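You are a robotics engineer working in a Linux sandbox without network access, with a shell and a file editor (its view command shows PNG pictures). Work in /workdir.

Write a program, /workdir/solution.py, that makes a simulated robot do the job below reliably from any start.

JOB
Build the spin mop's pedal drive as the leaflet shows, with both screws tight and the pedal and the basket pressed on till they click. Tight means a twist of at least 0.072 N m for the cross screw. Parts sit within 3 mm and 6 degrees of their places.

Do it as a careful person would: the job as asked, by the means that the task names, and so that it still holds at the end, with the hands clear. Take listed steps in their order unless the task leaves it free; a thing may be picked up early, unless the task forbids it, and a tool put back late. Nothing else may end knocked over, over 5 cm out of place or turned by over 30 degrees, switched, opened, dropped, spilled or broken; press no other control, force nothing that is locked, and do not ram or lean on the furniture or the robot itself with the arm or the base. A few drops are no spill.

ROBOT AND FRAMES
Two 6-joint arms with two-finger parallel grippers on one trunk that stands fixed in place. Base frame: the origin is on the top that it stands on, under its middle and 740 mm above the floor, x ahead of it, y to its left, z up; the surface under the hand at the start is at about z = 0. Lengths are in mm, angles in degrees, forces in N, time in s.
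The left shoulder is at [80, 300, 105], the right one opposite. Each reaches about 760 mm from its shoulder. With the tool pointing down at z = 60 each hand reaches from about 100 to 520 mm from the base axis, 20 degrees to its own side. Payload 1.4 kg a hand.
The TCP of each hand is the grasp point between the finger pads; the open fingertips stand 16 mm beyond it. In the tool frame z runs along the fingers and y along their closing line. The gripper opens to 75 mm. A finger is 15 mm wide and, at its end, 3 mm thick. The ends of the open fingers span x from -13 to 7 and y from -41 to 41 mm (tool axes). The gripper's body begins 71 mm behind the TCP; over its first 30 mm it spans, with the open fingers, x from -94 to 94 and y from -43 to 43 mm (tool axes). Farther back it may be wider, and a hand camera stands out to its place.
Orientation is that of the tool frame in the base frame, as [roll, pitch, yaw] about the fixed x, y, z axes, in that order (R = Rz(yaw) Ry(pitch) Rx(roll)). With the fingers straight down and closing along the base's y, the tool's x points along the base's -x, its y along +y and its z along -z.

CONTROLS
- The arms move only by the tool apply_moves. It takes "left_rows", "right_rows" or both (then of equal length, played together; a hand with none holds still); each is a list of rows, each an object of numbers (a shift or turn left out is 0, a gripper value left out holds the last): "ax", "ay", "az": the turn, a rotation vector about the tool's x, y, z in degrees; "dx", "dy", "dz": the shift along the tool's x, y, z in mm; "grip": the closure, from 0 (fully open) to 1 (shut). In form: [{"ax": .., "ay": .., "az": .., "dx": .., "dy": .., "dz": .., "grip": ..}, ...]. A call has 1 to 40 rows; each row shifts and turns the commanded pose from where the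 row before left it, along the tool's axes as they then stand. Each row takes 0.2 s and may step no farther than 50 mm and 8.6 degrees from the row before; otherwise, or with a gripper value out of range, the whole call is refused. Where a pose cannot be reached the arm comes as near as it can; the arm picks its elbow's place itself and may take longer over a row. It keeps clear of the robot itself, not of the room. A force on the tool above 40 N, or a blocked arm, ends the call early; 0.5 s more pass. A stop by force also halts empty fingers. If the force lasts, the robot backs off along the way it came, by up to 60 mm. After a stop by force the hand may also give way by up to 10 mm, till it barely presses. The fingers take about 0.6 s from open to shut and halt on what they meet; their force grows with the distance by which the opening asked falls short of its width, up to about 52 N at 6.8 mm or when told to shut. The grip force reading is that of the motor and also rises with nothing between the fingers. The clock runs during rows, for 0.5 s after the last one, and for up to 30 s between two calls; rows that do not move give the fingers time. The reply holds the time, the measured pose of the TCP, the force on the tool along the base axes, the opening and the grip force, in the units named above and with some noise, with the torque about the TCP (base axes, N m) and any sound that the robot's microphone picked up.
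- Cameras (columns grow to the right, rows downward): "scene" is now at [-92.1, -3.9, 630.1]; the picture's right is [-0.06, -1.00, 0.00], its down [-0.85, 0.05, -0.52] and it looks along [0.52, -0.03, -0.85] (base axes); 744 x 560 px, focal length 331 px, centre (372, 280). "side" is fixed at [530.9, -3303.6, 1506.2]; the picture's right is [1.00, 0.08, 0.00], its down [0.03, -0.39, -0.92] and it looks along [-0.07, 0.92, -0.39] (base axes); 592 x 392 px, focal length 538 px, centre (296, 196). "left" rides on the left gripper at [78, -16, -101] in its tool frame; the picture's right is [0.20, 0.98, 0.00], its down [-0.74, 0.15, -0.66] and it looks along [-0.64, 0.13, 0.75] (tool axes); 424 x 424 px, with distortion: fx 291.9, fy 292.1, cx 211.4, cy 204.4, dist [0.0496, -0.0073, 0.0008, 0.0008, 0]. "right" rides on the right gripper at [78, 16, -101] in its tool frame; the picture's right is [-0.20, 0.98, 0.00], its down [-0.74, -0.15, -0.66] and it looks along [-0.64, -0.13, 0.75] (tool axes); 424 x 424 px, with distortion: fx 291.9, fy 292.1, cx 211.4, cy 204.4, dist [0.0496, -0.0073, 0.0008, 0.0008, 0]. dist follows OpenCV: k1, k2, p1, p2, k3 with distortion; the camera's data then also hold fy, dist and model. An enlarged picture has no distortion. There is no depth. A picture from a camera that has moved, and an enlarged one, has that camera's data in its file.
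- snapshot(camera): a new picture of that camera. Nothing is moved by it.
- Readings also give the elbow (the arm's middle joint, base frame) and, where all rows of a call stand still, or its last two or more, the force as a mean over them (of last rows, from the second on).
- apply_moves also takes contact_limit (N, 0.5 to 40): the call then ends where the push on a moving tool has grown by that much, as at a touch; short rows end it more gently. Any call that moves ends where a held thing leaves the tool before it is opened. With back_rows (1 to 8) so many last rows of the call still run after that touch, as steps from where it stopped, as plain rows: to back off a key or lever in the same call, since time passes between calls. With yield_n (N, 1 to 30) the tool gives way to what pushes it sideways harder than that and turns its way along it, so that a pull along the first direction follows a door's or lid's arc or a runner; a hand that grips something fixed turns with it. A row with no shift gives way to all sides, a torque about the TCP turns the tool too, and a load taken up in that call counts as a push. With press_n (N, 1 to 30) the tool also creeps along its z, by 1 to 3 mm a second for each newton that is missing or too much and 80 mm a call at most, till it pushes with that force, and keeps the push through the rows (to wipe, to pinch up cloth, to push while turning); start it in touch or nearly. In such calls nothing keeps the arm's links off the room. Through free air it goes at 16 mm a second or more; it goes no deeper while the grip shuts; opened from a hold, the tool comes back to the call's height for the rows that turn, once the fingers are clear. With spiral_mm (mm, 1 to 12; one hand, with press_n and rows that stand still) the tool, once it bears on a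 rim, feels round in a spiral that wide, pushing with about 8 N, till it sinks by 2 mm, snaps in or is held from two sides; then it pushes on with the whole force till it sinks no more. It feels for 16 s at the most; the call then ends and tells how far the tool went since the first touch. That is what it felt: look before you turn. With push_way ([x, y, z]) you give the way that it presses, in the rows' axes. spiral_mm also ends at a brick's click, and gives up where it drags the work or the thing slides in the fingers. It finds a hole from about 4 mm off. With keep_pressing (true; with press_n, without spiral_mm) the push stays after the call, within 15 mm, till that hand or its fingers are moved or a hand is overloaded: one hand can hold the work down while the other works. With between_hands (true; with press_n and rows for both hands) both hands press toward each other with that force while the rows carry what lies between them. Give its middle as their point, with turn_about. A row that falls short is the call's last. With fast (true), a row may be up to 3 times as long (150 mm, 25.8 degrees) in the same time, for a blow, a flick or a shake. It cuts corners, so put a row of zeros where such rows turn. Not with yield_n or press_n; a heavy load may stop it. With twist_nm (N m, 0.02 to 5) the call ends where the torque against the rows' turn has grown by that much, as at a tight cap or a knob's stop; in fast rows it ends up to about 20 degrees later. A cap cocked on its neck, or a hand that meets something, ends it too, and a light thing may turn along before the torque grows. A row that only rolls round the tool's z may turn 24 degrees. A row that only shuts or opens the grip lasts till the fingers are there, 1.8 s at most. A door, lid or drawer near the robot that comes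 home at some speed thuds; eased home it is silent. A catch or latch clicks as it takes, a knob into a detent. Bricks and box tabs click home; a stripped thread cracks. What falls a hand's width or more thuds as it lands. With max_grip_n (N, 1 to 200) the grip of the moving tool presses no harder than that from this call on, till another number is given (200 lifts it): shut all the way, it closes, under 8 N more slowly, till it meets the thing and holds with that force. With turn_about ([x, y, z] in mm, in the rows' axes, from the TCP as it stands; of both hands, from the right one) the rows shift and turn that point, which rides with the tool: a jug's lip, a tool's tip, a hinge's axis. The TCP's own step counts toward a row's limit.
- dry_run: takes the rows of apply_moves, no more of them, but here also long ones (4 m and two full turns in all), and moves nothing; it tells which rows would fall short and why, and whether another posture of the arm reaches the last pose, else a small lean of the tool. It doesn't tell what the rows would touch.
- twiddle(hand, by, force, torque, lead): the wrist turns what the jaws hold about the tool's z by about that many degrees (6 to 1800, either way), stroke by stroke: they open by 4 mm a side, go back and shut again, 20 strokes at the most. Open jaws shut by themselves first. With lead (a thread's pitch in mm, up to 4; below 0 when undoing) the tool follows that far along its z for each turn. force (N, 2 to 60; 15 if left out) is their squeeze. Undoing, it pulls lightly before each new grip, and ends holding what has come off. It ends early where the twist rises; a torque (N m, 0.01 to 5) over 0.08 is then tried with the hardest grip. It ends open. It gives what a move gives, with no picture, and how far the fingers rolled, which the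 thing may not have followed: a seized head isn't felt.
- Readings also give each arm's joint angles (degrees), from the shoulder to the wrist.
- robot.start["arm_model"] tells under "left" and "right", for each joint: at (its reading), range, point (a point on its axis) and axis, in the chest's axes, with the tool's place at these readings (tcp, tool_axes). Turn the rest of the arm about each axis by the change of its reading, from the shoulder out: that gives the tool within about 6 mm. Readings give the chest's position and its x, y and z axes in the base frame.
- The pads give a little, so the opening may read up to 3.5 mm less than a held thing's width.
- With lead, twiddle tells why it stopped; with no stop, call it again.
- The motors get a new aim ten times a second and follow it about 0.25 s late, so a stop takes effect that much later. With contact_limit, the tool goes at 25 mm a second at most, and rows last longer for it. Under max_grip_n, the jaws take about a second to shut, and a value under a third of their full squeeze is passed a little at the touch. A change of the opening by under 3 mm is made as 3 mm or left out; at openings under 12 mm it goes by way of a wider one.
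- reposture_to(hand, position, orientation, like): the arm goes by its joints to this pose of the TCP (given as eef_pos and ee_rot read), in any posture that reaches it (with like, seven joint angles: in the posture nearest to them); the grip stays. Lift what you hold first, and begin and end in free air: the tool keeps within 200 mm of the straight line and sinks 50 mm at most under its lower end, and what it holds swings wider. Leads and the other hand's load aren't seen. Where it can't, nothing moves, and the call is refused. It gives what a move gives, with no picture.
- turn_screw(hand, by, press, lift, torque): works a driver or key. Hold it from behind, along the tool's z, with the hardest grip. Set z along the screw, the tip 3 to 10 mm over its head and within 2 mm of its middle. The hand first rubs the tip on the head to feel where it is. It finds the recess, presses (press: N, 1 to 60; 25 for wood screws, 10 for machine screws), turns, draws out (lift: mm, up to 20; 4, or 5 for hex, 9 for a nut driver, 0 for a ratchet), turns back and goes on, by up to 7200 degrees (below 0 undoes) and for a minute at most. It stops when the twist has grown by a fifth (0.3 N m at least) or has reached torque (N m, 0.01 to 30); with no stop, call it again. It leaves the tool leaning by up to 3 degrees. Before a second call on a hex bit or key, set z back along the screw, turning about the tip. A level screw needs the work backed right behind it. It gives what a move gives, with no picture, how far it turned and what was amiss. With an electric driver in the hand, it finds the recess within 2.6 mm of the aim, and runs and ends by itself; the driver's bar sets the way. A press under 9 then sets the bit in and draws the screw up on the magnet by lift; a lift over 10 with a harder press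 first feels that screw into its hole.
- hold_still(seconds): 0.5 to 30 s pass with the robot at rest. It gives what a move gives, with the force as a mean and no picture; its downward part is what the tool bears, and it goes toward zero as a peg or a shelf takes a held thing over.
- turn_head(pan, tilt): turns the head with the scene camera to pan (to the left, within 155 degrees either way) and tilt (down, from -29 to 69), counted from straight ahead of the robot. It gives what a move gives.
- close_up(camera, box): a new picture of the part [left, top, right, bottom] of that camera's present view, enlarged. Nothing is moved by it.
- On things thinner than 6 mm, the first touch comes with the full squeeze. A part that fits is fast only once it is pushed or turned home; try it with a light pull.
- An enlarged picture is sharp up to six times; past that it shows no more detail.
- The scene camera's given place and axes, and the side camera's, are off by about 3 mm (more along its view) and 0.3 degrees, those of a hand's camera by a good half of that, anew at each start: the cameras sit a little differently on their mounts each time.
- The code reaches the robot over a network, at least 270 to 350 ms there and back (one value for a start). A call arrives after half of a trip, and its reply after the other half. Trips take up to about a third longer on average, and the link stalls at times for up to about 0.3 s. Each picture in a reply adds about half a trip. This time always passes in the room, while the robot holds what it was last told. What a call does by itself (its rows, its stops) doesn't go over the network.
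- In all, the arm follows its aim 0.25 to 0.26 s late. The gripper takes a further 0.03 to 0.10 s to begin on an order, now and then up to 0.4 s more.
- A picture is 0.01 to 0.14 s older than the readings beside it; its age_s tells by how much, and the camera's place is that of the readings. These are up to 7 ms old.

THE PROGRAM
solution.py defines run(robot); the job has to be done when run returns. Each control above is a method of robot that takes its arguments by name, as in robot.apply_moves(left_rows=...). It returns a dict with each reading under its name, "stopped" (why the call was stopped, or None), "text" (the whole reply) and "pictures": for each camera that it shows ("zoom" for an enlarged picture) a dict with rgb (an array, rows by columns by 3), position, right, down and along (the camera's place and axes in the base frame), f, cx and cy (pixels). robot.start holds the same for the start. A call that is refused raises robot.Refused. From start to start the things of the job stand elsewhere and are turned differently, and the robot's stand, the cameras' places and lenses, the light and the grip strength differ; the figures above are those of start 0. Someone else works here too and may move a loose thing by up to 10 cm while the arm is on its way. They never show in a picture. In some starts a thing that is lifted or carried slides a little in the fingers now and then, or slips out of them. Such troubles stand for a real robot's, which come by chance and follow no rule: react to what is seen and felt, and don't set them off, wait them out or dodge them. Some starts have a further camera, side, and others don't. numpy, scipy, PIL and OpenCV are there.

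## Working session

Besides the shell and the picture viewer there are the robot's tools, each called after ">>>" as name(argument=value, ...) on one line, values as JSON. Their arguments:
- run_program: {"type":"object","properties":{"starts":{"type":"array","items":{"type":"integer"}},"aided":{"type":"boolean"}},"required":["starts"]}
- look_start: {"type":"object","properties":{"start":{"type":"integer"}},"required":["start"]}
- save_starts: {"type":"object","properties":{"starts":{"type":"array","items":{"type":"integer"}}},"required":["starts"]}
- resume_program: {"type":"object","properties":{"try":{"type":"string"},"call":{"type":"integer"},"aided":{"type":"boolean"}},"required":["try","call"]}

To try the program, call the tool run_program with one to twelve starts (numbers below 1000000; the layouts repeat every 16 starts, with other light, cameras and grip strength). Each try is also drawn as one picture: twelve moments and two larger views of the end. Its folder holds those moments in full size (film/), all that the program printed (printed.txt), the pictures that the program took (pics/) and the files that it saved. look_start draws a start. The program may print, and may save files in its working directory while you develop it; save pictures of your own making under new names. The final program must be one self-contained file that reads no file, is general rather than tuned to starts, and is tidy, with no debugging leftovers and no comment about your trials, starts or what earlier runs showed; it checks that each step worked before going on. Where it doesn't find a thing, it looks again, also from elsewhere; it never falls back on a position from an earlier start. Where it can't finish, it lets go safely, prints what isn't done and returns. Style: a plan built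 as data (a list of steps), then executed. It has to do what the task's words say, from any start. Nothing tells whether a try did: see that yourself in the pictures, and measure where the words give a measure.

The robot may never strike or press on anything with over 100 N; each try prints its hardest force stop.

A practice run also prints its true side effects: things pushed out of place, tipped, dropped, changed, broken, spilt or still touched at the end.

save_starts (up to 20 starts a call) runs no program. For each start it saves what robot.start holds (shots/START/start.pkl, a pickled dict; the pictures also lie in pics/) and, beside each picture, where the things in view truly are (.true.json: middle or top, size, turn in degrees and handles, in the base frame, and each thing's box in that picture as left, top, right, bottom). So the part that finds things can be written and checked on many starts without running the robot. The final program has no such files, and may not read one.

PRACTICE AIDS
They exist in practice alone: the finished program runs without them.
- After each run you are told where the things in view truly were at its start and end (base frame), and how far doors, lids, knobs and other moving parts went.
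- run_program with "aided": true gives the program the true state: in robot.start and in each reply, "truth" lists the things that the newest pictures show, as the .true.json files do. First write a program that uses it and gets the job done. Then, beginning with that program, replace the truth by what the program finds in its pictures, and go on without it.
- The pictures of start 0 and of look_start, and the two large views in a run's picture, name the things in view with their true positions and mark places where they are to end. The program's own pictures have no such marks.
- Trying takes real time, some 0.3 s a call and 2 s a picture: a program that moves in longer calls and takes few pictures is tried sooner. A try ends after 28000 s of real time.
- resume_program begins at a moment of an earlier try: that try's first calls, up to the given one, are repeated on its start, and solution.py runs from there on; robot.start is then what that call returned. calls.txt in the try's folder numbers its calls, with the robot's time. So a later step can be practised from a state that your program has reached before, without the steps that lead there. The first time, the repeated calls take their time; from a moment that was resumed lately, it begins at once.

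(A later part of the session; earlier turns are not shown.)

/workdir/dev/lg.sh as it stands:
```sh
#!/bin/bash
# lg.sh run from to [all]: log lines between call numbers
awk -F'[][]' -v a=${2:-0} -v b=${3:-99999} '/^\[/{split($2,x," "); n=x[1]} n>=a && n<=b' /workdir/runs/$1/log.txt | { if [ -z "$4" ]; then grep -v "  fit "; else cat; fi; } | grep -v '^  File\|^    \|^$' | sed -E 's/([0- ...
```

```bash
cd /workdir && dev/lg.sh 045_start3 60 300 | cut -c1-220 | head -70; grep -A14 "unsupported" runs/045_start3/log.txt | head -30
```

```text
[124 179s] === STATE 0 housing wall 6.2
[124 179s] sites 256 stay inf best [76.63 76.82 77.41] [180. -9.1] 180.0 [2.0, 3.4, 1.2, 1.3, 1.2, 2.8, 9.2, 9.2, 9.0, 9.0, 10.1, 8.1, 4.6, 1.4]
[132 198s] settled after 3
[136 204s] pick short -0.01 miss [ 0.76 0.76 -0.16]
[137 205s] closed 4.9
[151 226s] === STATE 6 cover wall 7.6
[151 226s] cover direct 2.81 relay inf
[157 239s] settled after 0
[163 247s] pick short 0.59 miss [ 0.27 0.09 -0.77]
[164 249s] closed 15.4
[170 260s] cover left tilt 0.58 q [-62. 17. -7. -12. 1. 59.]
[177 275s] settled after 6
[177 275s] lined up 33 [-1.1 0.2 37.7 0.7 1.1 -0.2]
[181 281s] sunk 27.0 [ 0.2 -1.1 27.2 -0.9 0. -0.1] [-0.6 0.4 0.5]
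[187 291s] sunk -3 [-0. -2.8 0.5 -1.4 -0.7 0.2] [-0.6 3. 2.6]
[194 302s] under 0.86 13.19 13.20 0.40
[194 302s] === STATE 7 screw 1 wall 10.2
[194 302s] screw 1 direct 15.49 relay 19.42
[197 312s] reply apply_moves {'right hand out of reach, approached as far as the arm can': "row 13 (row 13: the arm can't take that pose from this posture; short by 7.0 mm and 2.0 degrees)"}
[199 315s] TROUBLE the right arm was stopped: too near the body 
[200 316s] screw 1 direct 19.03 relay 18.19
[214 345s] reply apply_moves {'right hand out of reach, approached as far as the arm can': "row 1 (row 1: the arm would meet the robot's body; short by 4.0 mm and 1.0 degrees)"}
[214 345s] TROUBLE unsupported operand type(s) for -: 'float' and 'NoneType' Traceback (most recent call last):
TypeError: unsupported operand type(s) for -: 'float' and 'NoneType'
[217 350s] sites 452 stay inf best [70.78 70.84 71.68] [175.48 -18.3 ] -171.53 [9.2, 9.0, 9.0, 9.0, 11.7, 9.5, 7.2, 1.5]
[223 363s] settled after 1
[229 371s] pick short -0.20 miss [-0.04 0.5 0.11]
[230 372s] closed 26.2
[236 381s] screw 1 direct inf relay 19.93
[243 396s] reply apply_moves {'left hand out of reach, approached as far as the arm can': "row 1 (row 1: the arm would meet the robot's body; short by 10.0 mm and 2.0 degrees)"}
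[243 396s] TROUBLE unsupported operand type(s) for -: 'float' and 'NoneType' Traceback (most recent call last):
TypeError: unsupported operand type(s) for -: 'float' and 'NoneType'
[246 399s] reply apply_moves {'left hand out of reach, approached as far as the arm can': "row 1 (row 1: the arm would meet the robot's body; short by 11.0 mm and 1.0 degrees)"}
[248 401s] screw 1 direct inf relay 20.80
[251 411s] reply apply_moves {'right hand out of reach, approached as far as the arm can': "row 14 (row 14: the arm would meet the robot's body; short by 5.0 mm and 2.0 degrees)"}
[253 414s] TROUBLE the right arm was stopped: too near the body 
[254 416s] GAVE UP 4 attempts have failed
[256 419s] === STATE end wall 13.7
[256 419s] cpu 46.35 rss 255
[214 345s] TROUBLE unsupported operand type(s) for -: 'float' and 'NoneType' Traceback (most recent call last):
  File "solution.py", line 2704, in perform
    step.action(self, step)
    ~~~~~~~~~~~^^^^^^^^^^^^
  File "solution.py", line 2364, in stand_screw
    arm = self.bring(step)
  File "solution.py", line 2276, in bring
    hold = self.fetch(thing, host.pose @ self.seats(step), step.lift, step.grasp or thing.kind.grasps[0])
  File "solution.py", line 2068, in fetch
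    self.pick(thing, relay)
    ~~~~~~~~~^^^^^^^^^^^^^^
  File "solution.py", line 2004, in pick
    self.seize(thing, hold)
    ~~~~~~~~~~^^^^^^^^^^^^^
  File "solution.py", line 1987, in seize
--
TypeError: unsupported operand type(s) for -: 'float' and 'NoneType'

[217 350s] sites 452 stay inf best [70.78 70.84 71.68] [175.48 -18.3 ] -171.53475793197498 [9.2, 9.0, 9.0, 9.0, 11.7, 9.5, 7.2, 1.5]
[220 357s]   fit right cover 0.98/0.94 sh0.89 d [-0.6 -0.1  0.2] r [-0.2  0.1  0.2]
[222 360s]   fit right cover 0.96/0.93 sh0.79 d [0.  0.4 0.1] r [ 0.1 -0.1 -0. ]
[223 363s] settled after 1
[229 371s] pick short -0.2005962181015022 miss [-0.04  0.5   0.11]
[230 372s] closed 26.2
[236 381s]   fit right cover 0.97/0.90 sh0.86 d [-0.9  0.1  0.2] r [ 0.  -0.   0.2]
[236 381s] screw 1 direct inf relay 19.939473568055057
[240 391s]   fit left screw 1 0.62/0.67 sh1.00 d [-0.7  1.4 -0.5] r [0.5 2.1 0.7]
[240 391s]   fit left screw 1 0.64/0.67 sh1.00 d [ 0.  -0.  -0.1] r [ 1.4  0.2 -0.4]
[240 391s]   fit left screw 1 0.62/0.66 sh1.00 d [-0.7  1.4 -0.5] r [0.5 2.1 0.7]
[242 394s]   fit left screw 1 0.86/0.78 sh1.00 d [ 0.9 -0.9 -1.6] r [-1.6  0.6 -0.4]
```

```bash
cd /workdir && cat src/b_kin.py src/f_body.py src/h_arm.py
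```

```text
# ---------------------------------------------------------------- the arms' kinematics
# Joints: base yaw, shoulder, elbow, wrist pitch, wrist swing, roll. All zero: upper arm up, forearm level, tool down.

SIDES = {"left": 1, "right": -1}
DOWN = np.diag([-1.0, 1.0, -1.0])
UPPER_ARM, FOREARM, WRIST_DROP = 264.0, np.array([245.0, 0.0, 60.0]), 74.0
WRIST_TO_TCP = np.array([-44.0, 0.0, -166.3])
LINKS = np.array([[0, 0, 105], [20, 0, 0], [0, 0, UPPER_ARM], FOREARM, [0, 0, -WRIST_DROP], [0, 0, 0]])
AXES = (2, 1, 1, 1, 0, 2)
LOWEST, HIGHEST = radians([-148, -88, -88, -178, -88, -118]), radians([148, 118, 85, -2, 88, 118])


def foot_of(hand):
    return shift(60, 300 * SIDES[hand])


def chain(foot, q):
    """The frames of the six joints and of the tool, for one posture or an array of them."""
    frames = [foot]
    for j in range(6):
        frames.append(frames[-1] @ pose(turn(AXES[j], q[..., j]), LINKS[j]))
    return frames[1:] + [frames[-1] @ pose(DOWN, WRIST_TO_TCP)]


def solve_joints(foot, tool):
    """The elbow-up posture for tool poses; not a number where they are too far away."""
    local = inv(foot) @ tool
    R = local[..., :3, :3] @ DOWN
    wrist = local[..., :3, 3] - R @ WRIST_TO_TCP - LINKS[0]
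    yaw = np.arctan2(wrist[..., 1], wrist[..., 0])
    M = turn(2, -yaw) @ R
    pitch = np.arctan2(M[..., 0, 2], M[..., 2, 2])
    out = np.hypot(wrist[..., 0], wrist[..., 1]) - LINKS[1, 0] + WRIST_DROP * sin(pitch)
    up = wrist[..., 2] + WRIST_DROP * cos(pitch)
    span = np.hypot(out, up)
    with np.errstate(invalid="ignore"):
        shoulder = np.arctan2(out, up) - np.arccos((UPPER_ARM ** 2 + span ** 2 - FOREARM @ FOREARM) / (2 * UPPER_ARM * span))
    elbow = wrap(np.arctan2(out - UPPER_ARM * sin(shoulder), up - UPPER_ARM * cos(shoulder))
                 - np.arctan2(FOREARM[0], FOREARM[2]) - shoulder)
    return np.stack([yaw, shoulder, elbow, pitch - shoulder - elbow, -np.arcsin(M[..., 1, 2].clip(-1, 1)),
                     np.arctan2(M[..., 1, 0], M[..., 1, 1])], -1)


def leeway(q):
    """How far postures stay from the joints' ends and from a stretched elbow; below zero where they cannot be had."""
    margins = np.concatenate([q - LOWEST, HIGHEST - q, q[..., 2:3] + radians(66)], -1)
    return np.nan_to_num(margins.min(-1), nan=-1.0)


def read_pose(reply, hand):
    return pose(Rotation.from_euler("xyz", reply[hand + "_ee_rot"], degrees=True).as_matrix(), reply[hand + "_eef_pos"])


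def picture_pose(picture):
    u, _, v = np.linalg.svd(np.array([picture["right"], picture["down"], picture["along"]], float).T)
    return pose(u @ v, picture["position"])


# ---------------------------------------------------------------- the robot's body

FINGER = np.array([[14.9, -3.5, 3.0], [-14.1, -35.5, 7.7], [-61.0, -80.0, 28.0]])  # tool z, x of the slanted edge, thickness
STRAIGHT_EDGE, FINGERS_SEEM_NEARER = 6.5, 1.4
FOLDED = radians([0, -35, 25, -25, 0, 0])
MAST = [Solid(rect(-25, 25, -25, 25), rect(-190, -140, -25, 25), 0, 560, edged=False), slab(-50, 42, -45, 45, 25)]
ARM_BASE = [post(48, 110), slab(-42, 42, -104, 104, 6)]
KEEP_OUT = [Solid(ring(0, 0, 54, 8), ring(-120, 0, 46, 8), 0, 600, edged=False)] + MAST[1:] + [
    solid for y in (300, -300) for solid in (post(82, 165, 60, y), slab(18, 102, y - 104, y + 104, 6))]


def fingers(width, sections=2):
    """The fingers' shape in the tool's frame."""
    solids = []
    for side, k in product((1, -1), range(sections)):
        outer, inner = (rect(far, STRAIGHT_EDGE, *sorted([side * width / 2, side * (width / 2 + thick)])) for _, far, thick in FINGER[k:k + 2])
        solids.append(Solid(inner, outer, FINGER[k + 1, 0], FINGER[k, 0]))
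    return Shape(solids, "black", 0.6)


def gripper_balls(hand, width):
    """Balls that fill the gripper, in the tool's frame: x, y, z, radius and the room that each should have."""
    balls = []
    for z in (14.4, 11, 7, 2, -4, -11, -20, -32, -46):
        far, r = np.interp(-z, -FINGER[:, 0], FINGER[:, 1]), np.interp(-z, -FINGER[:, 0], FINGER[:, 2]) / 2
        xs = np.linspace(far + r, STRAIGHT_EDGE - r, 2 + int((STRAIGHT_EDGE - far - 2 * r) / (2.2 * r + 2)))
        balls += [(x, side * (width / 2 + r), z, r, 1.5 + r / 2) for x in xs for side in (1, -1)]
    balls += [(x, y, -85, 17, 8) for x in (-78, -52, -26, -2) for y in (-36, -12, 12, 36)]
    balls += [(-44, 0, -125, 38, 12), (-44, 0, -165, 42, 15), (78, -16 * SIDES[hand], -101, 20, 8)]
    return np.array(balls + [(x, -10 * SIDES[hand], -120, 14, 8) for x in (20, 50)])


def arm_balls(frames):
    """Balls that fill an arm from its shoulder to its wrist, for the frames that 'chain' gives."""
    steps = np.linspace(0, 1, 6)[:, None]
    links = steps * LINKS[2], FOREARM - (1 - steps) * [205, 0, 0], [[55, 0, -30], [55, 0, -80]]
    centres = np.concatenate([carry(frame, points) for frame, points in zip(frames[1:4], links)], -2)
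    return centres, np.array([50, 40, 36, 36, 42, 55, 48, 38, 34, 34, 38, 46, 42, 42.0])


def arm_outlines(frames, hand, width):
    """Clouds of points whose hulls cover what the arm hides in a picture."""
    star = unit(np.array([v for v in product((-1, 0, 1), repeat=3) if any(v)], float))
    centres, radii = arm_balls(frames)
    balls = gripper_balls(hand, width)
    centres, radii = np.r_[centres, carry(frames[-1], balls[:, :3])], np.r_[radii, balls[:, 3]] + 10
    last = len(centres) - 1
    groups = [[k, k + 1] for k in range(11)] + [range(14, last - 4), [11, 12, 13, last - 4, last - 3], [last - 2, last - 1, last]]
    clouds = [(centres[group, None] + radii[group, None, None] * star).reshape(-1, 3) for group in map(list, groups)]
    return clouds + [carry(foot_of(hand), solid.corners) for solid in ARM_BASE]


class Obstacles:
    """What a hand keeps clear of: the table, convex solids, the balls of the other arm and clutter of unknown shape."""

    def __init__(self, placed, balls, clutter):
        planes = [np.resize(np.c_[s.normals, -s.offsets], (10, 4)) @ inv(T) for solids, T in placed for s in solids]
        self.planes, self.balls, self.clutter = np.array(planes, np.float32), balls, clutter

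    def room(self, points, radii, over_table=True):
        """The free distance around each ball."""
        spots = points.reshape(-1, 3).astype(np.float32)
        low, high = spots.min(0), spots.max(0)
        least = (self.planes[..., :3] * np.where(self.planes[..., :3] > 0, low, high)).sum(2) + self.planes[..., 3]
        free = np.minimum(spots[:, 2] if over_table else 200, self.clutter.distance(spots))
        for planes in self.planes[least.max(1) < 80]:
            free = np.minimum(free, (planes[:, :3] @ spots.T + planes[:, 3:]).max(0))
        for centre, radius in zip(*self.balls):
            if norm(centre - centre.clip(low, high)) < radius + 80:
                free = np.minimum(free, norm(spots - centre, axis=1) - radius)
        return free.reshape(points.shape[:-1]) - radii


class Clutter:
    """A map of the places where something other than bare table or a known thing was seen."""
    CELL, CORNER, SIZE, HEIGHT = 4.0, np.array([-200.0, -900.0]), (300, 450), 33.0

    def __init__(self):
        self.taken = np.zeros(self.SIZE, bool)
        self.apart = np.full(self.SIZE, 1e3, np.float32)
        self.cells = np.dstack([np.dstack(np.indices(self.SIZE)) * self.CELL + self.CORNER, np.full(self.SIZE, 10.0)])

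    def update(self, view, strange, known):
        pixels = view.project(self.cells)
        seen = view.shows(pixels) & view.is_near(self.cells)
        explained = cv2.dilate(sample(known, pixels) * seen, np.ones((5, 5), np.uint8)) > 0
        self.taken = np.where(seen, sample(strange, pixels) > 0, self.taken) & ~explained
        self.apart = cv2.distanceTransform((~self.taken).astype(np.uint8), cv2.DIST_L2, 5).clip(0, 250) * self.CELL

    def distance(self, points):
        i, j = ((points[:, :2] - self.CORNER) / self.CELL).round().clip(0, np.array(self.SIZE) - 1).astype(int).T
        aside, above = self.apart[i, j] - self.CELL, points[:, 2] - self.HEIGHT
        return np.where((aside > 0) & (above > 0), np.hypot(aside, above), np.maximum(aside, above))


# ---------------------------------------------------------------- moving an arm

class Arm:
    """One arm. 'q' is what its joints read, 'goal' what they should and 'aim' what they were last told; poses are
    true ones, by the calibration. The joints stick: each stops short by a lag, which is learnt for both directions and added to the next order.
    'station' holds the postures in which it works while the other arm moves; without one it is folded up for that.
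    'banned' lists the postures at which the robot has stopped it, and 'pressed' is the thing whose click it listens for."""
    STIFFNESS = 1000 * np.array([80, 80, 80, 10, 10, 10.0])
    LAG = radians([[-0.22, -0.43, -0.3, -0.19, -0.37, -0.28], [0.22, 0.65, 0.35, 0.21, 0.33, 0.3]])

    def __init__(self, robot, hand, model):
        self.robot, self.hand, self.model = robot, hand, model
        self.lag, self.creep = self.LAG.copy(), self.LAG - self.LAG.mean(0)
        self.q, self.aim, self.goal, self.slack = None, None, None, np.zeros(6)
        self.load, self.grasp, self.squeeze, self.station, self.pressed, self.banned = None, None, None, None, None, []
        self.read(robot.start)

    def read(self, reply):
        q = solve_joints(foot_of(self.hand), read_pose(reply, self.hand))
        if self.q is not None:
            self.slack = np.clip(self.slack - (q - self.q) / radians(0.13), -1, 1)
        self.q, self.width, self.reply = q, reply[self.hand + "_width"], reply
        if self.pressed and any(sound in str(reply.get("heard")) for sound in ("snap", "click")):
            self.pressed.fast = True

    @property
    def frames(self):
        return self.model.frames(self.hand, self.q, self.slack)

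    @property
    def pose(self):
        return self.frames[-1]

    @property
    def force(self):
        return np.array(self.reply[self.hand + "_contact_force"])

    @property
    def guarded(self):
        """Whether the robot keeps the arm from coming nearer to its body."""
        return "robot's body" in self.reply["text"] or self.reply.get(f"{self.hand} joints allow a turn about the tool's z of") == [0, 0]

    def twist(self, point):
        """The torque on the tool, in N m, about the vertical through a point."""
        return self.reply[self.hand + "_wrist_torque"][2] + np.cross(self.pose[:3, 3] - point, self.force)[2] / 1000

    def joints_for(self, T):
        """What the joints read when the tool has gone from here to the poses T."""
        true = solve_joints(self.model.foot(self.hand), T)
        travel = true - self.q - self.model.offsets(self.hand, self.slack)
        return true - self.model.offsets(self.hand, np.clip(self.slack - travel / radians(0.03), -1, 1))

    def levers(self, point, frames=None):
        """How a point that rides with the tool moves with each joint."""
        return np.array([np.cross(F[:3, axis], point - F[:3, 3]) for F, axis in zip(frames or self.frames, AXES)]).T

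    def anchor(self):
        """Tells the arm to be where it is, so that the aim is known."""
        self.aim, place = self.q, {key: self.reply[f"{self.hand}_{name}"] for key, name in (("position", "eef_pos"), ("orientation", "ee_rot"))}
        with suppress(self.robot.Refused):
            self.read(self.robot.reposture_to(hand=self.hand, **place))

    def send(self, aims, width=None, **options):
        """Plays rows through these aims of the joints. Tells whether all of them ran."""
        if self.aim is None:
            self.anchor()
        poses = chain(foot_of(self.hand), np.r_[[self.aim], aims])[-1]
        steps = to_twist(inv(poses[:-1]) @ poses[1:]) * [1, 1, 1, 180 / pi, 180 / pi, 180 / pi]
        long = np.flatnonzero(np.maximum(norm(steps[:, :3], axis=1) / 49.5, norm(steps[:, 3:], axis=1) / 8.5) > (3 if "fast" in options else 1))
        if len(long):
            return self.send(np.insert(aims, long, (np.r_[[self.aim], aims][long] + aims[long]) / 2, axis=0), width, **options)
        rows = [dict(zip(("dx", "dy", "dz", "ax", "ay", "az"), step)) for step in steps.tolist()]
        if width is not None:
            rows = [dict(row, grip=float(np.clip(1 - width / 75, 0, 1))) for row in rows]
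        for first in range(0, len(rows), 40):
            self.read(self.robot.apply_moves(**{self.hand + "_rows": rows[first:first + 40]}, **options))
            if self.reply["stopped"] or self.guarded or any("out of reach" in key for key in self.reply):
                self.aim = None
                return False
        self.aim = aims[-1]
        return True

    def glide(self, aim, rows):
        if self.aim is None:
            self.anchor()
        return self.send(np.linspace(self.aim, aim, rows + 1)[1:])

    def led(self, path):
        """The aims that make the joints follow a path; a joint that is to stay keeps its aim."""
        travel = np.diff(np.r_[[self.q], path], axis=0)
        ahead = np.cumsum(travel[::-1], axis=0)[::-1]
        way = np.tanh(np.where(np.abs(travel) > radians(0.1), travel, ahead[0]) / radians(0.06))
        aims = path - self.lag.mean(0) + way * (self.lag[1] - self.lag[0]) / 2
        return aims if self.aim is None else np.where(travel.any(0), aims, self.aim)

    def relax(self):
        """Stops pushing, by aiming each joint at where it is."""
        self.send(self.q[None] - self.lag.mean(0))

    def can_follow(self, path):
        """Whether a path keeps within the joints' ranges, or leaves them no further than the arm now does."""
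        return leeway(path).min() >= min(0, leeway(self.q) - 0.005)

    def follow(self, path, width=None, free=True):
        """Moves along a path of joint readings. In free air the lags are learnt from where it ends."""
        if not self.can_follow(path):
            raise Trouble(f"the {self.hand} hand cannot reach that far")
        self.goal, whole = path[-1], np.r_[[self.q], path]
        if not self.send(self.led(path), width):
            self.give_way(whole)
        self.learn((path[-1] - whole[max(len(path) - 3, 0)]) * free)

    def give_way(self, path):
        """Reports a stop on this path. Where the robot has kept the arm off its body, that first goes back a little."""
        why = "too near the body" if self.guarded else self.reply["stopped"] or "out of reach"
        if self.guarded:
            self.banned.append(self.q)
            self.send(path[np.argmin(norm(path - self.q, axis=1))::-1][:7])
        raise Trouble(f"the {self.hand} arm was stopped: {why}")

    def learn(self, last):
        """Learns the lags of the joints that have just moved by 'last' in free air.
        A large surprise comes from a load or a drift of the aim, and so holds for both directions."""
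        side = (last < 0).astype(int), np.arange(6)
        surprise = (np.abs(last) > radians(0.1)) * np.clip(self.q - self.aim - self.lag[side], -0.02, 0.02)
        usual = np.clip(surprise, -0.006, 0.006)
        self.lag[side] += 0.2 * usual
        self.lag += surprise - 0.85 * usual

    def refresh(self):
        """Forgets the aim and the lags, which loads and contacts have shifted."""
        self.aim, self.lag = None, self.LAG.copy()

    def between(self, A, B, step):
        """Poses on the straight way from A to B, at most 'step' mm apart and closer at the end."""
        twist = to_twist(inv(A) @ B)
        n = int(max(norm(twist[:3]), 250 * norm(twist[3:])) / step) + 1
        return np.array([A @ from_twist(twist * k / n) for k in [*range(1, n), n - 0.4, n - 0.1, n]])

    def line(self, T, step=15, width=None, free=True):
        self.follow(self.joints_for(self.between(self.pose, T, step)), width, free)

    def lifted(self, T, height):
        """The posture from which the shoulder alone lets the tool down by this much, to the pose T."""
        q = self.joints_for(T)
        return q - np.eye(6)[1] * height / norm(T[:2, 3] - self.model.frames(self.hand, q)[1][:2, 3])

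    def hover(self, T, height, step=8):
        """Goes to where the shoulder alone lets the tool down to the pose T, by about this height."""
        self.line(self.model.frames(self.hand, self.lifted(T, height), self.slack)[-1], step)
        if self.pose[2, 3] < T[2, 3] + height - 3:
            self.rise(T[2, 3] + height - self.pose[2, 3])

    def trimmed(self, T, point, radius):
        """The posture, reached by shoulder and wrist alone, that has a point of the tool where the pose T has it and is
        turned alike about the vertical; and how far each joint's share of the way moves things within this radius."""
        q = self.q.copy()
        for _ in range(3):
            frames = self.model.frames(self.hand, q, self.slack)
            here = carry(frames[-1], point)
            levers = np.r_[self.levers(here, frames), [[radius * F[2, axis] for F, axis in zip(frames, AXES)]]]
            miss = np.r_[carry(T, point) - here, radius * yaw_of(T @ inv(frames[-1]))]
            joints = [1, 3, 4, 5] if abs(levers[3, 5]) > 20 else max([1, 3, 4], [1, 3, 5], key=lambda j: abs(np.linalg.det(levers[:3, j])))
            q[joints] += np.linalg.solve(levers[:len(joints), joints], miss[:len(joints)])
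        return q, np.abs(q - self.q) * norm(levers, axis=0)

    def settle(self, T, point, radius=0.0, within=0.5):
        """Moves the wrist till the shoulder alone would let a point of the tool down to where the pose T has it.
        Small steps would only make a joint stick and jump, so one that is off backs away and creeps up anew."""
        upper_arm = self.q[:3]
        for tries in range(9):
            self.goal, misses = self.trimmed(T, point, radius)
            off = (misses > within + 0.07 * tries) & (np.arange(6) > 2)
            if not off.any():
                break
            side = (self.levers(carry(self.pose, point))[2] > 0).astype(int), np.arange(6)
            before, aim = self.q, np.r_[upper_arm, (self.goal - off * self.creep[side])[3:]] - self.lag.mean(0)
            self.send(aim + np.outer([1, 1, 0.7, 0.45, 0.25, 0.1, 0], radians(1.2) * off * (2 * side[0] - 1)))
            self.creep[side] += 0.3 * off * np.clip(self.q - self.goal, -0.01, 0.01)
            self.learn((self.q - before) * ~off * (np.abs(self.q - before) > radians(0.3)))
        say('settled after', tries)

    def sink(self, T, point, patience=1.5):
        """Lets a point of the tool down by the shoulder alone, to the height that the pose T has it at, or till the
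        shoulder has fallen behind by 'patience' degrees. Gives how far it has stayed above that height."""
        behind, shoulder = 0.0, self.q[1] - self.lag[0, 1] - radians(0.2)
        for _ in range(60):
            here = carry(self.pose, point)
            above, lever = here[2] - carry(T, point)[2], -self.levers(here)[2, 1]
            if above < 0.8 or behind > radians(patience):
                break
            step = np.clip(0.7 * above / lever, radians(0.25), radians(0.6 + 100 / lever))
            aim = self.goal + np.clip(0.5 * (self.goal - self.q), -0.003, 0.003) - self.lag.mean(0)
            aim[1] = shoulder = shoulder + step
            if not self.glide(aim, 3):
                break
            moved = (here[2] - carry(self.pose, point)[2]) / lever
            behind = 0.0 if moved > 0.6 * step else behind + step - moved
        return carry(self.pose, point)[2] - carry(T, point)[2]

    def swoop(self, path, T, width):
        """Opens the fingers, hurries along a path and lets the tool down by the shoulder to the pose T."""
        drop = np.linspace(self.lifted(T, 11), self.joints_for(T) + radians(0.6) * np.eye(6)[1], 5)
        path = np.r_[path, [(path[-1] + drop[0]) / 2, drop[0]]]
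        if not self.can_follow(np.r_[path, drop]):
            raise Trouble(f"the {self.hand} hand cannot reach that far")
        if not self.send(np.r_[[self.q - self.lag.mean(0)] * 2, self.led(path), drop[1:] - self.lag.mean(0)], width, fast=True):
            self.give_way(path)

    def pushing(self, posture, point, force):
        """How far beyond a posture the joints must strive for the tool, held up there, to push down at this point of it and not lean."""
        frames = self.model.frames(self.hand, posture, self.slack)
        return -force * self.levers(carry(frames[-1], point), frames)[2] / self.STIFFNESS

    def push(self, posture, point, force):
        aim = posture - self.lag.mean(0) + self.pushing(posture, point, force)
        if leeway(aim) < 0 or not self.glide(aim, 4):
            raise Trouble(f"the {self.hand} arm cannot push there")

    def rise(self, height):
        """Lifts the tool by the shoulder alone."""
        goal = self.pose[2, 3] + height
        for more in (0, 1.5, 3, 4.5):
            angle = (goal + more - self.pose[2, 3]) / norm(self.levers(self.pose[:3, 3])[:, 1])
            self.follow(self.q - np.outer([0.4, 0.8, 1], np.eye(6)[1] * angle))
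            if self.pose[2, 3] > goal - 1.5 - 0.1 * height:
                return

    @property
    def grips(self):
        """Whether the shut fingers stand as far apart as they should on the thing."""
        return -3.6 < self.width - self.grasp.width < 1.5

    def check_grip(self):
        if not self.grips:
            raise Trouble(f"the {self.load.name} has slipped from the fingers")

    def set_fingers(self, width, squeeze=None):
        options = {} if squeeze in (None, self.squeeze) else {"max_grip_n": squeeze}
        self.squeeze = squeeze or self.squeeze
        if self.aim is None:
            self.anchor()
        self.send(self.aim[None], width, **options)
```

```bash
cd /workdir && cat src/j_move.py src/k_hand.py src/l_hand.py
```

```text
# ---------------------------------------------------------------- finding ways for the arms

PAST_FINGERS = spin(radians(-17), 0)


def strain(q):
    """How ill postures suit fine work; infinite where they cannot be had."""
    margin, cramped = degrees(leeway(q)), np.maximum(-q[..., 1] - 0.1, 0) * 4
    return np.where(margin > 2.5, 12 / np.maximum(margin, 1) + (q[..., 4] / 0.7) ** 2 + (q[..., 5] / 2.5) ** 2 + cramped ** 2, np.inf)


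class Mover(Bench):
    """Takes the hands from place to place, clear of everything."""

    def __init__(self, robot):
        super().__init__(robot)
        self.dice, self.working = np.random.default_rng(0), "left"
        self.body = Obstacles([(KEEP_OUT, np.eye(4))], ((), ()), Clutter())

    def room(self, arm, obstacles, q, width, load=None):
        """The least room, beyond what it needs, that any part of the arm and of its load has in these postures.
        The robot guards its own body by what the joints read, so that is heeded as well."""
        def around(frames, balls, obstacles):
            centres, radii = arm_balls(frames)
            points = np.concatenate([carry(frames[-1], balls[:, :3]), centres[..., 4:, :]], -2)
            return obstacles.room(points, np.r_[balls[:, 3] + balls[:, 4], radii[4:] + 12], obstacles is not self.body).min(-1)

        balls = gripper_balls(arm.hand, width)
        rooms = [around(chain(foot_of(arm.hand), q), balls[-21:], self.body)] + [60 * norm(q - posture, axis=-1) - 25 for posture in arm.banned]
        if load:
            balls = np.r_[balls, np.pad(carry(load.place, load.kind.hull), ((0, 0), (0, 2)))]
        return np.min(rooms + [around(self.model.frames(arm.hand, q), balls, obstacles)], axis=0)

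    def margin(self, arm):
        return 12 + self.error(arm.hand) / 2

    def threaded(self, arm, postures):
        """A path through these postures, in steps that start and end gently."""
        dense = np.concatenate([np.linspace(a, b, 25)[1:] for a, b in zip(postures, postures[1:])])
        dense = gaussian_filter1d(np.r_[[postures[0]] * 4, dense, [postures[-1]] * 4], 1.0, axis=0, mode="nearest")
        poses = self.model.frames(arm.hand, dense)[-1]
        steps = to_twist(inv(poses[:-1]) @ poses[1:])
        way = np.r_[0, np.cumsum(np.maximum(norm(steps[:, :3], axis=1) / 44, norm(steps[:, 3:], axis=1) / radians(7.5)))]
        speeds = next(v for v in (np.minimum(1, np.minimum(np.arange(n) + 1, n - np.arange(n)) / 4) for n in count(1)) if v.sum() >= way[-1])
        return np.array([np.interp(np.cumsum(speeds) / speeds.sum() * way[-1], way, joint) for joint in dense.T]).T

    def way_to(self, arm, goal, width):
        """A low path to a posture that keeps a margin, which shrinks near its ends; None if every path is blocked.
        If none of the usual paths will do, the best of them is bent at random for as long as that helps."""
        obstacles, margin, unsafe = self.obstacles(arm, planned=False), self.margin(arm), 1e4
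        ends = np.array([arm.q, goal])
        end_room = self.room(arm, obstacles, ends, width, arm.load)
        end_places = self.model.frames(arm.hand, ends)[-1][:, :3, 3]

        def judged(vias):
            vias = np.clip(vias, LOWEST + 0.03, HIGHEST - 0.03)
            path = self.threaded(arm, [ends[0], *vias, ends[1]])
            dense = np.r_[path, (path + np.r_[[arm.q], path[:-1]]) / 2]
            away = norm(self.model.frames(arm.hand, dense)[-1][:, None, :3, 3] - end_places, axis=2)
            room = self.room(arm, obstacles, dense, width, arm.load)
            lack = np.maximum(np.minimum(margin, (end_room + 0.15 * away - 1).min(1)) - room, 0)
            safe = arm.can_follow(path) and (room > np.minimum(margin / 3, (end_room + 0.03 * away - 3).min(1))).all()
            return norm(lack) + unsafe * (not safe), path, vias

        lifts = [ends - radians([0, angle, 0, -angle / 3, 0, 0]) for angle in (0, 7, 14, 24)]
        tucks = [lifts[2] + share * (FOLDED - lifts[2]) * [0, 1, 1, 1, 1, 0] for share in (0.35, 0.7, 1)]
        usual = lifts[1:] + [[lifts[2][0], *vias, lifts[2][1]] for vias in tucks] + tucks
        best = judged(lifts[0])
        for k in range(600):
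            if best[0] == 0 or best[0] < unsafe and k > 120:
                break
            bend = self.dice.normal(0, self.dice.uniform(0.02, 0.3), 6) * (self.dice.random((len(best[2]), 1)) < 0.6)
            best = min(best, judged(usual[k] if k < len(usual) else best[2] + bend), key=lambda way: way[0])
        return best[1] if best[0] < unsafe else None

    def travel(self, arm, goal, width=None):
        """Takes the arm to a posture, after the other one has made way."""
        if leeway(goal) < 0:
            raise Trouble(f"the {arm.hand} hand cannot reach that far")
        other = self.other(arm)
        if other.station is None and np.abs(other.q - FOLDED)[:4].max() > 0.2:
            self.park(other)
        path = self.way_to(arm, goal, max(arm.width, width or 0))
        if path is None:
            raise Trouble(f"the {arm.hand} hand has no free way")
        self.working = arm.hand
        if not arm.load:
            arm.refresh()
        arm.follow(path, None if arm.load else width)

    def park(self, arm, swing=0.0):
        goal = FOLDED + [swing, 0, 0, 0, 0, 0]
        if np.abs(arm.q - goal).max() > 0.03:
            path = self.way_to(arm, goal, arm.width)
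            if path is None or swing and self.room(arm, self.obstacles(arm, planned=False), goal, arm.width, arm.load) < 10:
                raise Trouble(f"the {arm.hand} arm cannot be folded up")
            arm.follow(path)

    def vantage(self, arm, point, distances, novelty=0.0, slants=(12, 62)):
        """A posture from which the hand's camera looks at the point, so many degrees off the vertical;
        'novelty' favours those that differ from earlier ones."""
        n = 12000
        heading, slant, roll = (radians(self.dice.uniform(*span, n)) for span in ((0, 360), slants, (70, 290)))
        looks, far = turn(2, heading) @ turn(0, pi + slant) @ turn(2, roll), self.dice.uniform(*distances, n)
        tools = pose(looks, point) @ shift(z=-far) @ PAST_FINGERS @ inv(self.model.mount(arm.hand))
        q, obstacles = arm.joints_for(tools), self.obstacles(arm)
        earlier = np.array([s.q for s in self.model.sightings if s.camera == arm.hand] or [arm.q])[-12:]
        fresh = norm((q[:, None] - earlier) * [1, 1.5, 1.5, 1.5, 1.5, 0.7], axis=2).min(1)
        costs = strain(q) - novelty * np.fmin(fresh, 1.8) + far / 100 + 15 * np.maximum(lean_of(tools @ pose(DOWN)) - radians(35), 0)
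        hidden = []
        for some in np.array_split(q[np.argsort(costs)[:np.isfinite(costs).sum()]], 20):
            for posture in some[self.room(arm, obstacles, some, arm.width, arm.load) > self.margin(arm)] if len(some) else ():
                ray = np.linspace(point, self.model.camera(arm.hand, posture)[:3, 3], 20)[5:]
                if obstacles.room(ray, 0).min() > 3:
                    return posture
                hidden.append(posture)
        if not hidden:
            raise Trouble(f"the {arm.hand} hand finds no place to look from")
        return hidden[0]

    def acquaint(self, arm):
        """Calibrates an arm by looking at the larger things from several postures."""
        foot = self.model.foot(arm.hand)[:3, 3]
        marks = [thing for thing in self.known() if not thing.parent and thing.kind.shape.flaw < 0.2 and thing.kind.shape.radius > 25]
        large = sorted((thing for thing in marks if thing.name in ("housing", "cover")), key=lambda thing: norm(thing.middle - foot))
        large = [thing for thing in large if norm(thing.middle - foot) < 560] or large[:1]
        for k, target in enumerate((8 * large)[:8]):
            if self.error(arm.hand) < 8:
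                break
            self.travel(arm, self.vantage(arm, target.middle, (210, 300), novelty=4.0 * (k > 0)), 30)
            self.find_mount(arm)
            view = self.picture(arm.hand)
            if self.sight(arm.hand, target, self.error(arm.hand), view):
                for thing in marks:
                    if thing is not target and norm(view.project(thing.middle) - view.centre) < 0.36 * view.size[0]:
                        self.sight(arm.hand, thing, 12, view)
        if self.error(arm.hand) > 8:
            raise Trouble(f"the {arm.hand} hand's camera does not make out the housing")

    def views(self):
        """Ever more views of the table: from the head with the arms swung aside, and then from the hands."""
        for swing in (0, -65, 50):
            for arm in self.arms.values():
                with suppress(Trouble):
                    self.park(arm, radians(swing) * SIDES[arm.hand])
            yield self.overview()
        for (far, bearing), arm in product(((190, 75), (260, 35), (420, 25), (420, -10), (230, -20), (400, -40), (200, -70)), self.arms.values()):
            with suppress(Trouble):
                self.acquaint(arm)
                point = carry(foot_of(arm.hand) @ spin(radians(bearing) * SIDES[arm.hand]), far * X)
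                self.travel(arm, self.vantage(arm, point, (280, 340)), 0)
                yield self.picture(arm.hand)

    def take_stock(self, wanted, most=None):
        """Surveys the table for as long as a wanted thing is missing, in so many views at most."""
        for view in islice(self.views(), most):
            self.survey(view)
            if all(thing.root.place is not None for thing in wanted):
                return
# ---------------------------------------------------------------- choosing how to hold a thing

@dataclass
class Hold:
    """A way to move a thing: the arm, the grasp, the tool's pose in the thing's frame and the thing's pose at the end."""
    cost: float
    arm: Arm = None
    grasp: Grasp = None
    tool: np.ndarray = None
    goal: np.ndarray = None


def cheapest(holds):
    return min(holds, key=lambda hold: hold.cost, default=Hold(np.inf))


def backed_off(thing, tools, height):
    """The tool's poses, drawn back along the fingers till their tips are so high over the thing."""
    top = carry(thing.pose, thing.kind.shape.corners)[:, 2].max()
    return tools @ shift(z=np.maximum(top + height - carry(tools, FINGERTIP)[..., 2], 0) / np.minimum(tools[..., 2, 2], -0.3))


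def awkward(arm, tools, others):
    """The cost of working at these poses, from which the tool must also get to the other ones."""
    q = arm.joints_for(tools)
    return strain(q) + 0.3 * strain(arm.joints_for(others)) + 2 * lean_of(tools @ pose(DOWN)) ** 2 + np.fmax(q[..., 1] - 0.9, 0)


def goal_costs(arm, goals, grasp, which, lift):
    """The cost of letting a thing down to each goal, and of swinging it there, with each of these poses of a grasp."""
    swung = (goals[..., None, :, :] @ (spin(angle) @ grasp.poses[which]) for angle in radians(grasp.swings[::2]))
    return np.mean([awkward(arm, tools, raised(tools, lift)) for tools in swung], axis=0)


class Chooser(Mover):
    """Weighs the ways in which the hands could take a thing and set it down."""
    GAP, LET_GO, DETOUR = 5.0, 2.0, 4.0

    def crowded(self, arm, obstacles, tools, others, width):
        """The cost of having little room at these poses and on the way to the other ones."""
        ends = arm.joints_for(tools), arm.joints_for(others)
        room = np.min([self.room(arm, obstacles, ends[0] + share * (ends[1] - ends[0]), width) for share in (0, 0.4, 1)], axis=0)
        return np.where(room > -7, np.exp(-np.maximum(room, -7) / 2.5), np.inf)

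    def pick_costs(self, arm, thing, grasp):
        """The cost of each of the grasp's poses; those that are askew or near one that has failed cost more."""
        tools = thing.pose @ grasp.poses
        looks = backed_off(thing, tools, 30)
        costs = awkward(arm, tools, looks) + 4 * np.abs(grasp.poses[:, 2, 1]) + 8 * np.abs(tools[:, 2, 1])
        can = np.isfinite(costs)
        if can.any():
            costs[can] += self.crowded(arm, self.obstacles(arm, thing), tools[can], looks[can], grasp.width + 2 * self.GAP)
        for hand, tool in thing.tried:
            costs += 3 * (hand == arm.hand) * np.exp(-(norm(to_twist(inv(tool) @ tools)[:, 3:], axis=1) / 0.6) ** 2)
        return costs

    def ways(self, thing, grasps):
        """For each arm and grasp, the cost of taking the thing with each pose. A thing in a hand can only stay as it is held."""
        if not isinstance(thing.parent, Arm):
            return {(arm, grasp): self.pick_costs(arm, thing, grasp) for arm in self.arms.values() for grasp in grasps}
        held = [replace(grasp) for grasp in grasps if grasp.width == thing.parent.grasp.width]
        for grasp in held:
            grasp.poses = inv(thing.place)[None]
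        return {(thing.parent, grasp): np.zeros(1) for grasp in held}

    def best_hold(self, arm, thing, grasp, pick_costs, goals, lift):
        """The arm's cheapest way to take the thing and to let it down by 'lift' mm to one of the goals."""
        can, best = np.flatnonzero(np.isfinite(pick_costs)), Hold(np.inf)
        costs = pick_costs[can] + goal_costs(arm, goals, grasp, can, lift)
        order = np.argsort(costs, axis=None)[:min(np.isfinite(costs).sum(), 1500)]
        obstacles = self.obstacles(arm, thing)
        for first in range(0, len(order), 100):
            i, j = np.unravel_index(order[first:first + 100], costs.shape)
            if costs[i[0], j[0]] > best.cost:
                break
            tools = goals[i] @ spin(radians(grasp.swings))[:, None] @ grasp.poses[can[j]]
            total = costs[i, j] + self.crowded(arm, obstacles, tools, raised(tools, lift), grasp.width + 2 * self.LET_GO).max(0)
            k = np.argmin(total)
            if total[k] < best.cost:
                best = Hold(total[k], arm, grasp, grasp.poses[can[j[k]]], goals[i[k]])
        return best

    def choose_hold(self, thing, goals, lift, grasp):
        return cheapest(self.best_hold(arm, thing, way, costs, goals, lift) for (arm, way), costs in self.ways(thing, [grasp]).items())

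    def room_at(self, thing, spots, *but):
        """The room that the thing would have around it if it lay at these poses."""
        cell, corner = 5.0, np.array([-100.0, -700.0])
        grid = np.dstack([np.dstack(np.indices((180, 280))) * cell + corner, np.full((180, 280), 20.0)])
        rooms = self.obstacles(self.arms["left"], thing, *but).room(grid, 0, over_table=False)
        i, j = np.moveaxis(((carry(spots, thing.kind.footprint)[..., :2] - corner) / cell).round().clip(0, [179, 279]).astype(int), -1, 0)
        return rooms[i, j].min(-1)

    def free_spots(self, thing, turns):
        """Poses in which the thing could lie on the table clear of all else, and the room that it would have there."""
        lying = pose(at=-carry(thing.kind.lie, thing.kind.shape.centre) * [1, 1, 0]) @ thing.kind.lie
        x, y = (axis.ravel() for axis in np.mgrid[140:480:20, -440:441:20])
        spots = (shift(x, y)[:, None] @ spin(np.linspace(0, 2 * pi, turns, endpoint=False)) @ lying).reshape(-1, 4, 4)
        room = self.room_at(thing, spots)
        return spots[room > 22], room[room > 22]

    def choose_relay(self, thing, goals, lift, last):
        """The best hold for laying the thing down on the table somewhere, from where the grasp 'last' takes it to a goal."""
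        spots, room = self.free_spots(thing, 4 if last.yaws is ANY_WAY else 18)
        some = self.dice.permutation(len(spots))[:1200]
        spots, room, start = spots[some], room[some], (thing.place, thing.parent, thing.spot)
        picks = self.ways(thing, thing.kind.grasps)

        def costs_at_spots(arm, grasp, before):
            few = np.argsort(before)[:24]
            tools = spots[:, None] @ grasp.poses[few]
            return (awkward(arm, tools, raised(tools, 40)) + before[few]).min(1)

        costs = np.min([costs_at_spots(*way, before) for way, before in picks.items()], axis=0) + np.exp(2 - room / 15)
        costs += np.min([costs_at_spots(arm, last, goal_costs(arm, goals, last, ..., lift).min(0)) for arm in self.arms.values()], axis=0)
        holds, tried, thing.tried = [], thing.tried, []
        for spot in spots[np.argsort(costs)[:min(20, np.isfinite(costs).sum())]]:
            holds.append(cheapest(self.best_hold(arm, thing, grasp, before, spot[None], 40) for (arm, grasp), before in picks.items()))
            thing.put(spot)
            holds[-1].cost += self.choose_hold(thing, goals, lift, last).cost + self.DETOUR
            thing.place, thing.parent, thing.spot = start
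        thing.tried = tried
        return cheapest(holds)
# ---------------------------------------------------------------- taking and setting down

class Lost(Trouble):
    """A thing is not where it was thought to be."""

    def __init__(self, thing):
        super().__init__(f"the {thing.name} is not where it was seen")
        self.thing = thing


class Missing(Trouble):
    """A thing was not found in any view."""


class Handler(Chooser):
    """Picks things up and brings them somewhere."""
    IN_HAND, ASTRAY = doubt([1.2, 0.5, 1.0], [1.5, 3, 3]), doubt([2, 2, 2], 4)

    def in_sight(self, arm, thing, tool):
        """The share of the thing's edges that the hand's camera would have in sight with the tool at this pose."""
        lens = self.lenses[arm.hand]
        lens.pose = tool @ self.model.mount(arm.hand)
        others = [(fingers(arm.width), tool)] + ([(arm.load.kind.shape, tool @ arm.load.place)] if arm.load else [])
        others += [(rider.kind.shape, rider.pose) for rider in self.known(thing) if rider.root is thing]
        return Edges(lens, thing.kind.shape, thing.pose, others, 100).share

    def peephole(self, arm, thing, tool):
        """A posture near this pose of the tool from which the camera sees the thing past the load."""
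        angles = np.arange(12) * pi / 6
        tools = np.concatenate([[tool]] + [shift(far * cos(angles), far * sin(angles), 4) @ tool for far in (40, 80, 120, 160)])
        q = arm.joints_for(tools)
        if self.in_sight(arm, thing, tool) > 0.25:
            return q[0]
        can = np.flatnonzero(np.isfinite(strain(q)))
        can = can[self.room(arm, self.obstacles(arm), q[can], arm.width, arm.load) > 6] if len(can) else can
        return q[max(can, default=0, key=lambda k: min(self.in_sight(arm, thing, tools[k]), 0.4) - norm(tools[k] - tool) / 1000)]

    def see(self, arm, thing, reach):
        """Looks at a thing on the table, unless the fingers or their load hide it."""
        if self.in_sight(arm, thing, arm.pose) > 0.2 and not any(self.sight(arm.hand, thing, far) for far in (reach, 2 * reach + 6)):
            raise Lost(thing)

    def see_spring(self, view):
        """Finds how the spring lies on its rest, and how its coil is turned."""
        spring, rest = self.things["spring"], self.things["rest"]
        others, rolls = self.hiding(view, spring, spring.middle), radians(np.arange(0, 360, 24))
        starts = rest.pose @ shift(x=np.array([-1, 1])[:, None], z=SPRING_ON_REST) @ spin(rolls, 1)
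        found = max((fit(view, spring_shape(), T, doubt([0.6, 0.2, 0.2], [0.5, 8, 1]), 0.6, others, rest.pose[:3, :3])
                     for T in starts.reshape(-1, 4, 4)), key=lambda f: f.merit)
        place = inv(rest.pose) @ found.pose
        say('spring', found.merit, place[:3, 3], degrees(np.arctan2(place[0, 2], place[2, 2])))
        if found.merit < 0.4:
            raise Lost(spring)
        spring.kind.shape, spring.place = spring_shape(np.arctan2(place[0, 2], place[2, 2])), shift(np.clip(place[0, 3], -1, 1), 0, SPRING_ON_REST)

    def see_before_pick(self, arm, thing, reach):
        self.see(arm, thing.root, reach)
        if thing.parent:
            view = self.picture(arm.hand, thing.middle, thing.kind.shape.radius + 6)
            if thing.parent.name == "rest":
                self.see_spring(view)
            elif not self.sight_rider(view, thing, [thing.pose], 3, self.ASTRAY):
                raise Lost(thing)

    def see_load(self, arm):
        """Finds how the load sits in the fingers."""
        thing = arm.load
        for reach, spread in ((3, self.IN_HAND), (10, 4 * self.IN_HAND)):
            view = self.picture(arm.hand, thing.middle, thing.kind.shape.radius + reach + 3)
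            if arm.grips and self.sight_rider(view, thing, [thing.pose], reach, spread):
                return
        arm.check_grip()

    def reach_for(self, thing, hold):
        """Brings the open fingers around the thing. Fingertips that are to be near the table feel their way down to it."""
        arm, grasp = hold.arm, hold.grasp
        pinch, width = carry(inv(hold.tool), grasp.centre), grasp.width + 2 * self.GAP
        self.acquaint(arm)
        thing.tried.append((arm.hand, thing.pose @ hold.tool))
        if (thing.pose @ hold.tool)[2, 0] < -0.45:
            self.travel(arm, self.vantage(arm, thing.middle, (170, 220)), width)
            self.see_before_pick(arm, thing, 12)
        self.travel(arm, arm.joints_for(backed_off(thing, thing.pose @ hold.tool, 30)), width)
        self.see_before_pick(arm, thing, 12)
        arm.hover(thing.pose @ hold.tool, 14)
        self.see_before_pick(arm, thing, 4)
        target = thing.pose @ hold.tool
        arm.settle(target, pinch, within=0.6)
        short = arm.sink(raised(target, -6), pinch, 1.0) - 6 if isinstance(grasp, HeadGrasp) else arm.sink(target, pinch)
        arm.relax()
        say('pick short', short, 'miss', carry(inv(target) @ arm.pose, pinch) - pinch)

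    def seize(self, thing, hold):
        arm, grasp = hold.arm, hold.grasp
        self.reach_for(thing, hold)
        if thing.home is None:
            thing.home = thing.kind.resting(thing.pose)
        arm.grasp = grasp
        arm.set_fingers(0, grasp.force)
        say('closed', arm.width)
        if not arm.grips:
            self.withdraw(arm, thing, self.GAP)
            raise Trouble(f"the fingers missed the {thing.name}")
        held = inv(arm.pose) @ thing.pose
        twist = to_twist(held @ hold.tool)[3:] * [0, 1, 0]
        arm.load = thing
        thing.put(pose(at=carry(held, grasp.centre) * [1, 0, 1]) @ from_twist(np.r_[0, 0, 0, twist])
                  @ pose(at=-carry(inv(hold.tool), grasp.centre)) @ inv(hold.tool), arm)

    def pick(self, thing, hold):
        if hold.arm.load is not thing:
            self.seize(thing, hold)
            hold.arm.line(raised(hold.arm.pose, 25), 8)
            self.see_load(hold.arm)

    def withdraw(self, arm, thing, gap):
        arm.relax()
        arm.set_fingers(arm.grasp.width + 2 * gap)
        arm.rise(12)
        arm.line(backed_off(thing, arm.pose, 25), 6)

    def let_go(self, arm, parent):
        thing, arm.load = arm.load, None
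        thing.put(inv(parent.pose) @ thing.pose if parent else thing.kind.resting(thing.pose), parent)
        self.withdraw(arm, thing, self.LET_GO)

    def lay_down(self, arm, place):
        thing = arm.load
        self.travel(arm, arm.joints_for(raised(place, 40) @ inv(thing.place)))
        self.see_load(arm)
        arm.hover(place @ inv(thing.place), 9)
        arm.sink(raised(place, -4) @ inv(thing.place), np.zeros(3), 1.0)
        self.let_go(arm, None)
        thing.tried.clear()
        self.see(arm, thing, 8)

    def put_aside(self, arm):
        """Lays the load on the handiest free place of the table."""
        thing = arm.load
        spots, room = self.free_spots(thing, 18)
        tools = spots @ inv(thing.place)
        costs = awkward(arm, tools, raised(tools, 40)) + np.exp(2 - room / 15) + norm(spots[:, :3, 3] - thing.middle, axis=1) / 300
        few = np.argsort(costs)[:min(200, np.isfinite(costs).sum())]
        if not len(few):
            raise Trouble(f"there is no room to lay the {thing.name} down")
        costs = costs[few] + self.crowded(arm, self.obstacles(arm), tools[few], raised(tools[few], 40), arm.width + 2 * self.LET_GO)
        tried = list(thing.tried)
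        self.lay_down(arm, spots[few[np.argmin(costs)]])
        thing.tried = tried

    def stand_up(self, thing):
        """Sets a toppled thing down so nearly upright that it rights itself."""
        upward = Rotation.from_rotvec(unit(np.cross(thing.pose[:3, 2], UP)) * (lean_of(thing.pose) - radians(22))).as_matrix()
        spots = self.dice.permutation(self.free_spots(thing, 12)[0])[:800]
        grasp = replace(thing.kind.grasps[0], depth=6.3, tilts=(50, -50, 57, -57, 64, -64, 70, -70))
        hold = self.choose_hold(thing, spots @ pose(upward @ thing.pose[:3, :3], 6 * UP), 40, grasp)
        say('stand up', hold.cost)
        if hold.arm is None:
            raise Trouble(f"no hand can stand the {thing.name} up")
        self.pick(thing, hold)
        self.lay_down(hold.arm, hold.goal)

    def fetch(self, thing, goals, lift, grasp):
        """Takes the thing in a hand so that it can get to one of the goals, by way of the table if need be."""
        if thing.askew and lean_of(thing.pose @ inv(thing.kind.lie)) > radians(60):
            self.stand_up(thing)
        for _ in range(3):
            hold = self.choose_hold(thing, goals, lift, grasp)
            relay = self.choose_relay(thing, goals, lift, grasp) if hold.cost > thing.kind.patience else Hold(np.inf)
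            say(thing.name, 'direct', hold.cost, 'relay', relay.cost)
            if hold.cost < relay.cost:
                self.pick(thing, hold)
                return hold
            if relay.cost == np.inf:
                break
            self.pick(thing, relay)
            self.lay_down(relay.arm, relay.goal)
        raise Trouble(f"no hand can bring the {thing.name} to its place")
```

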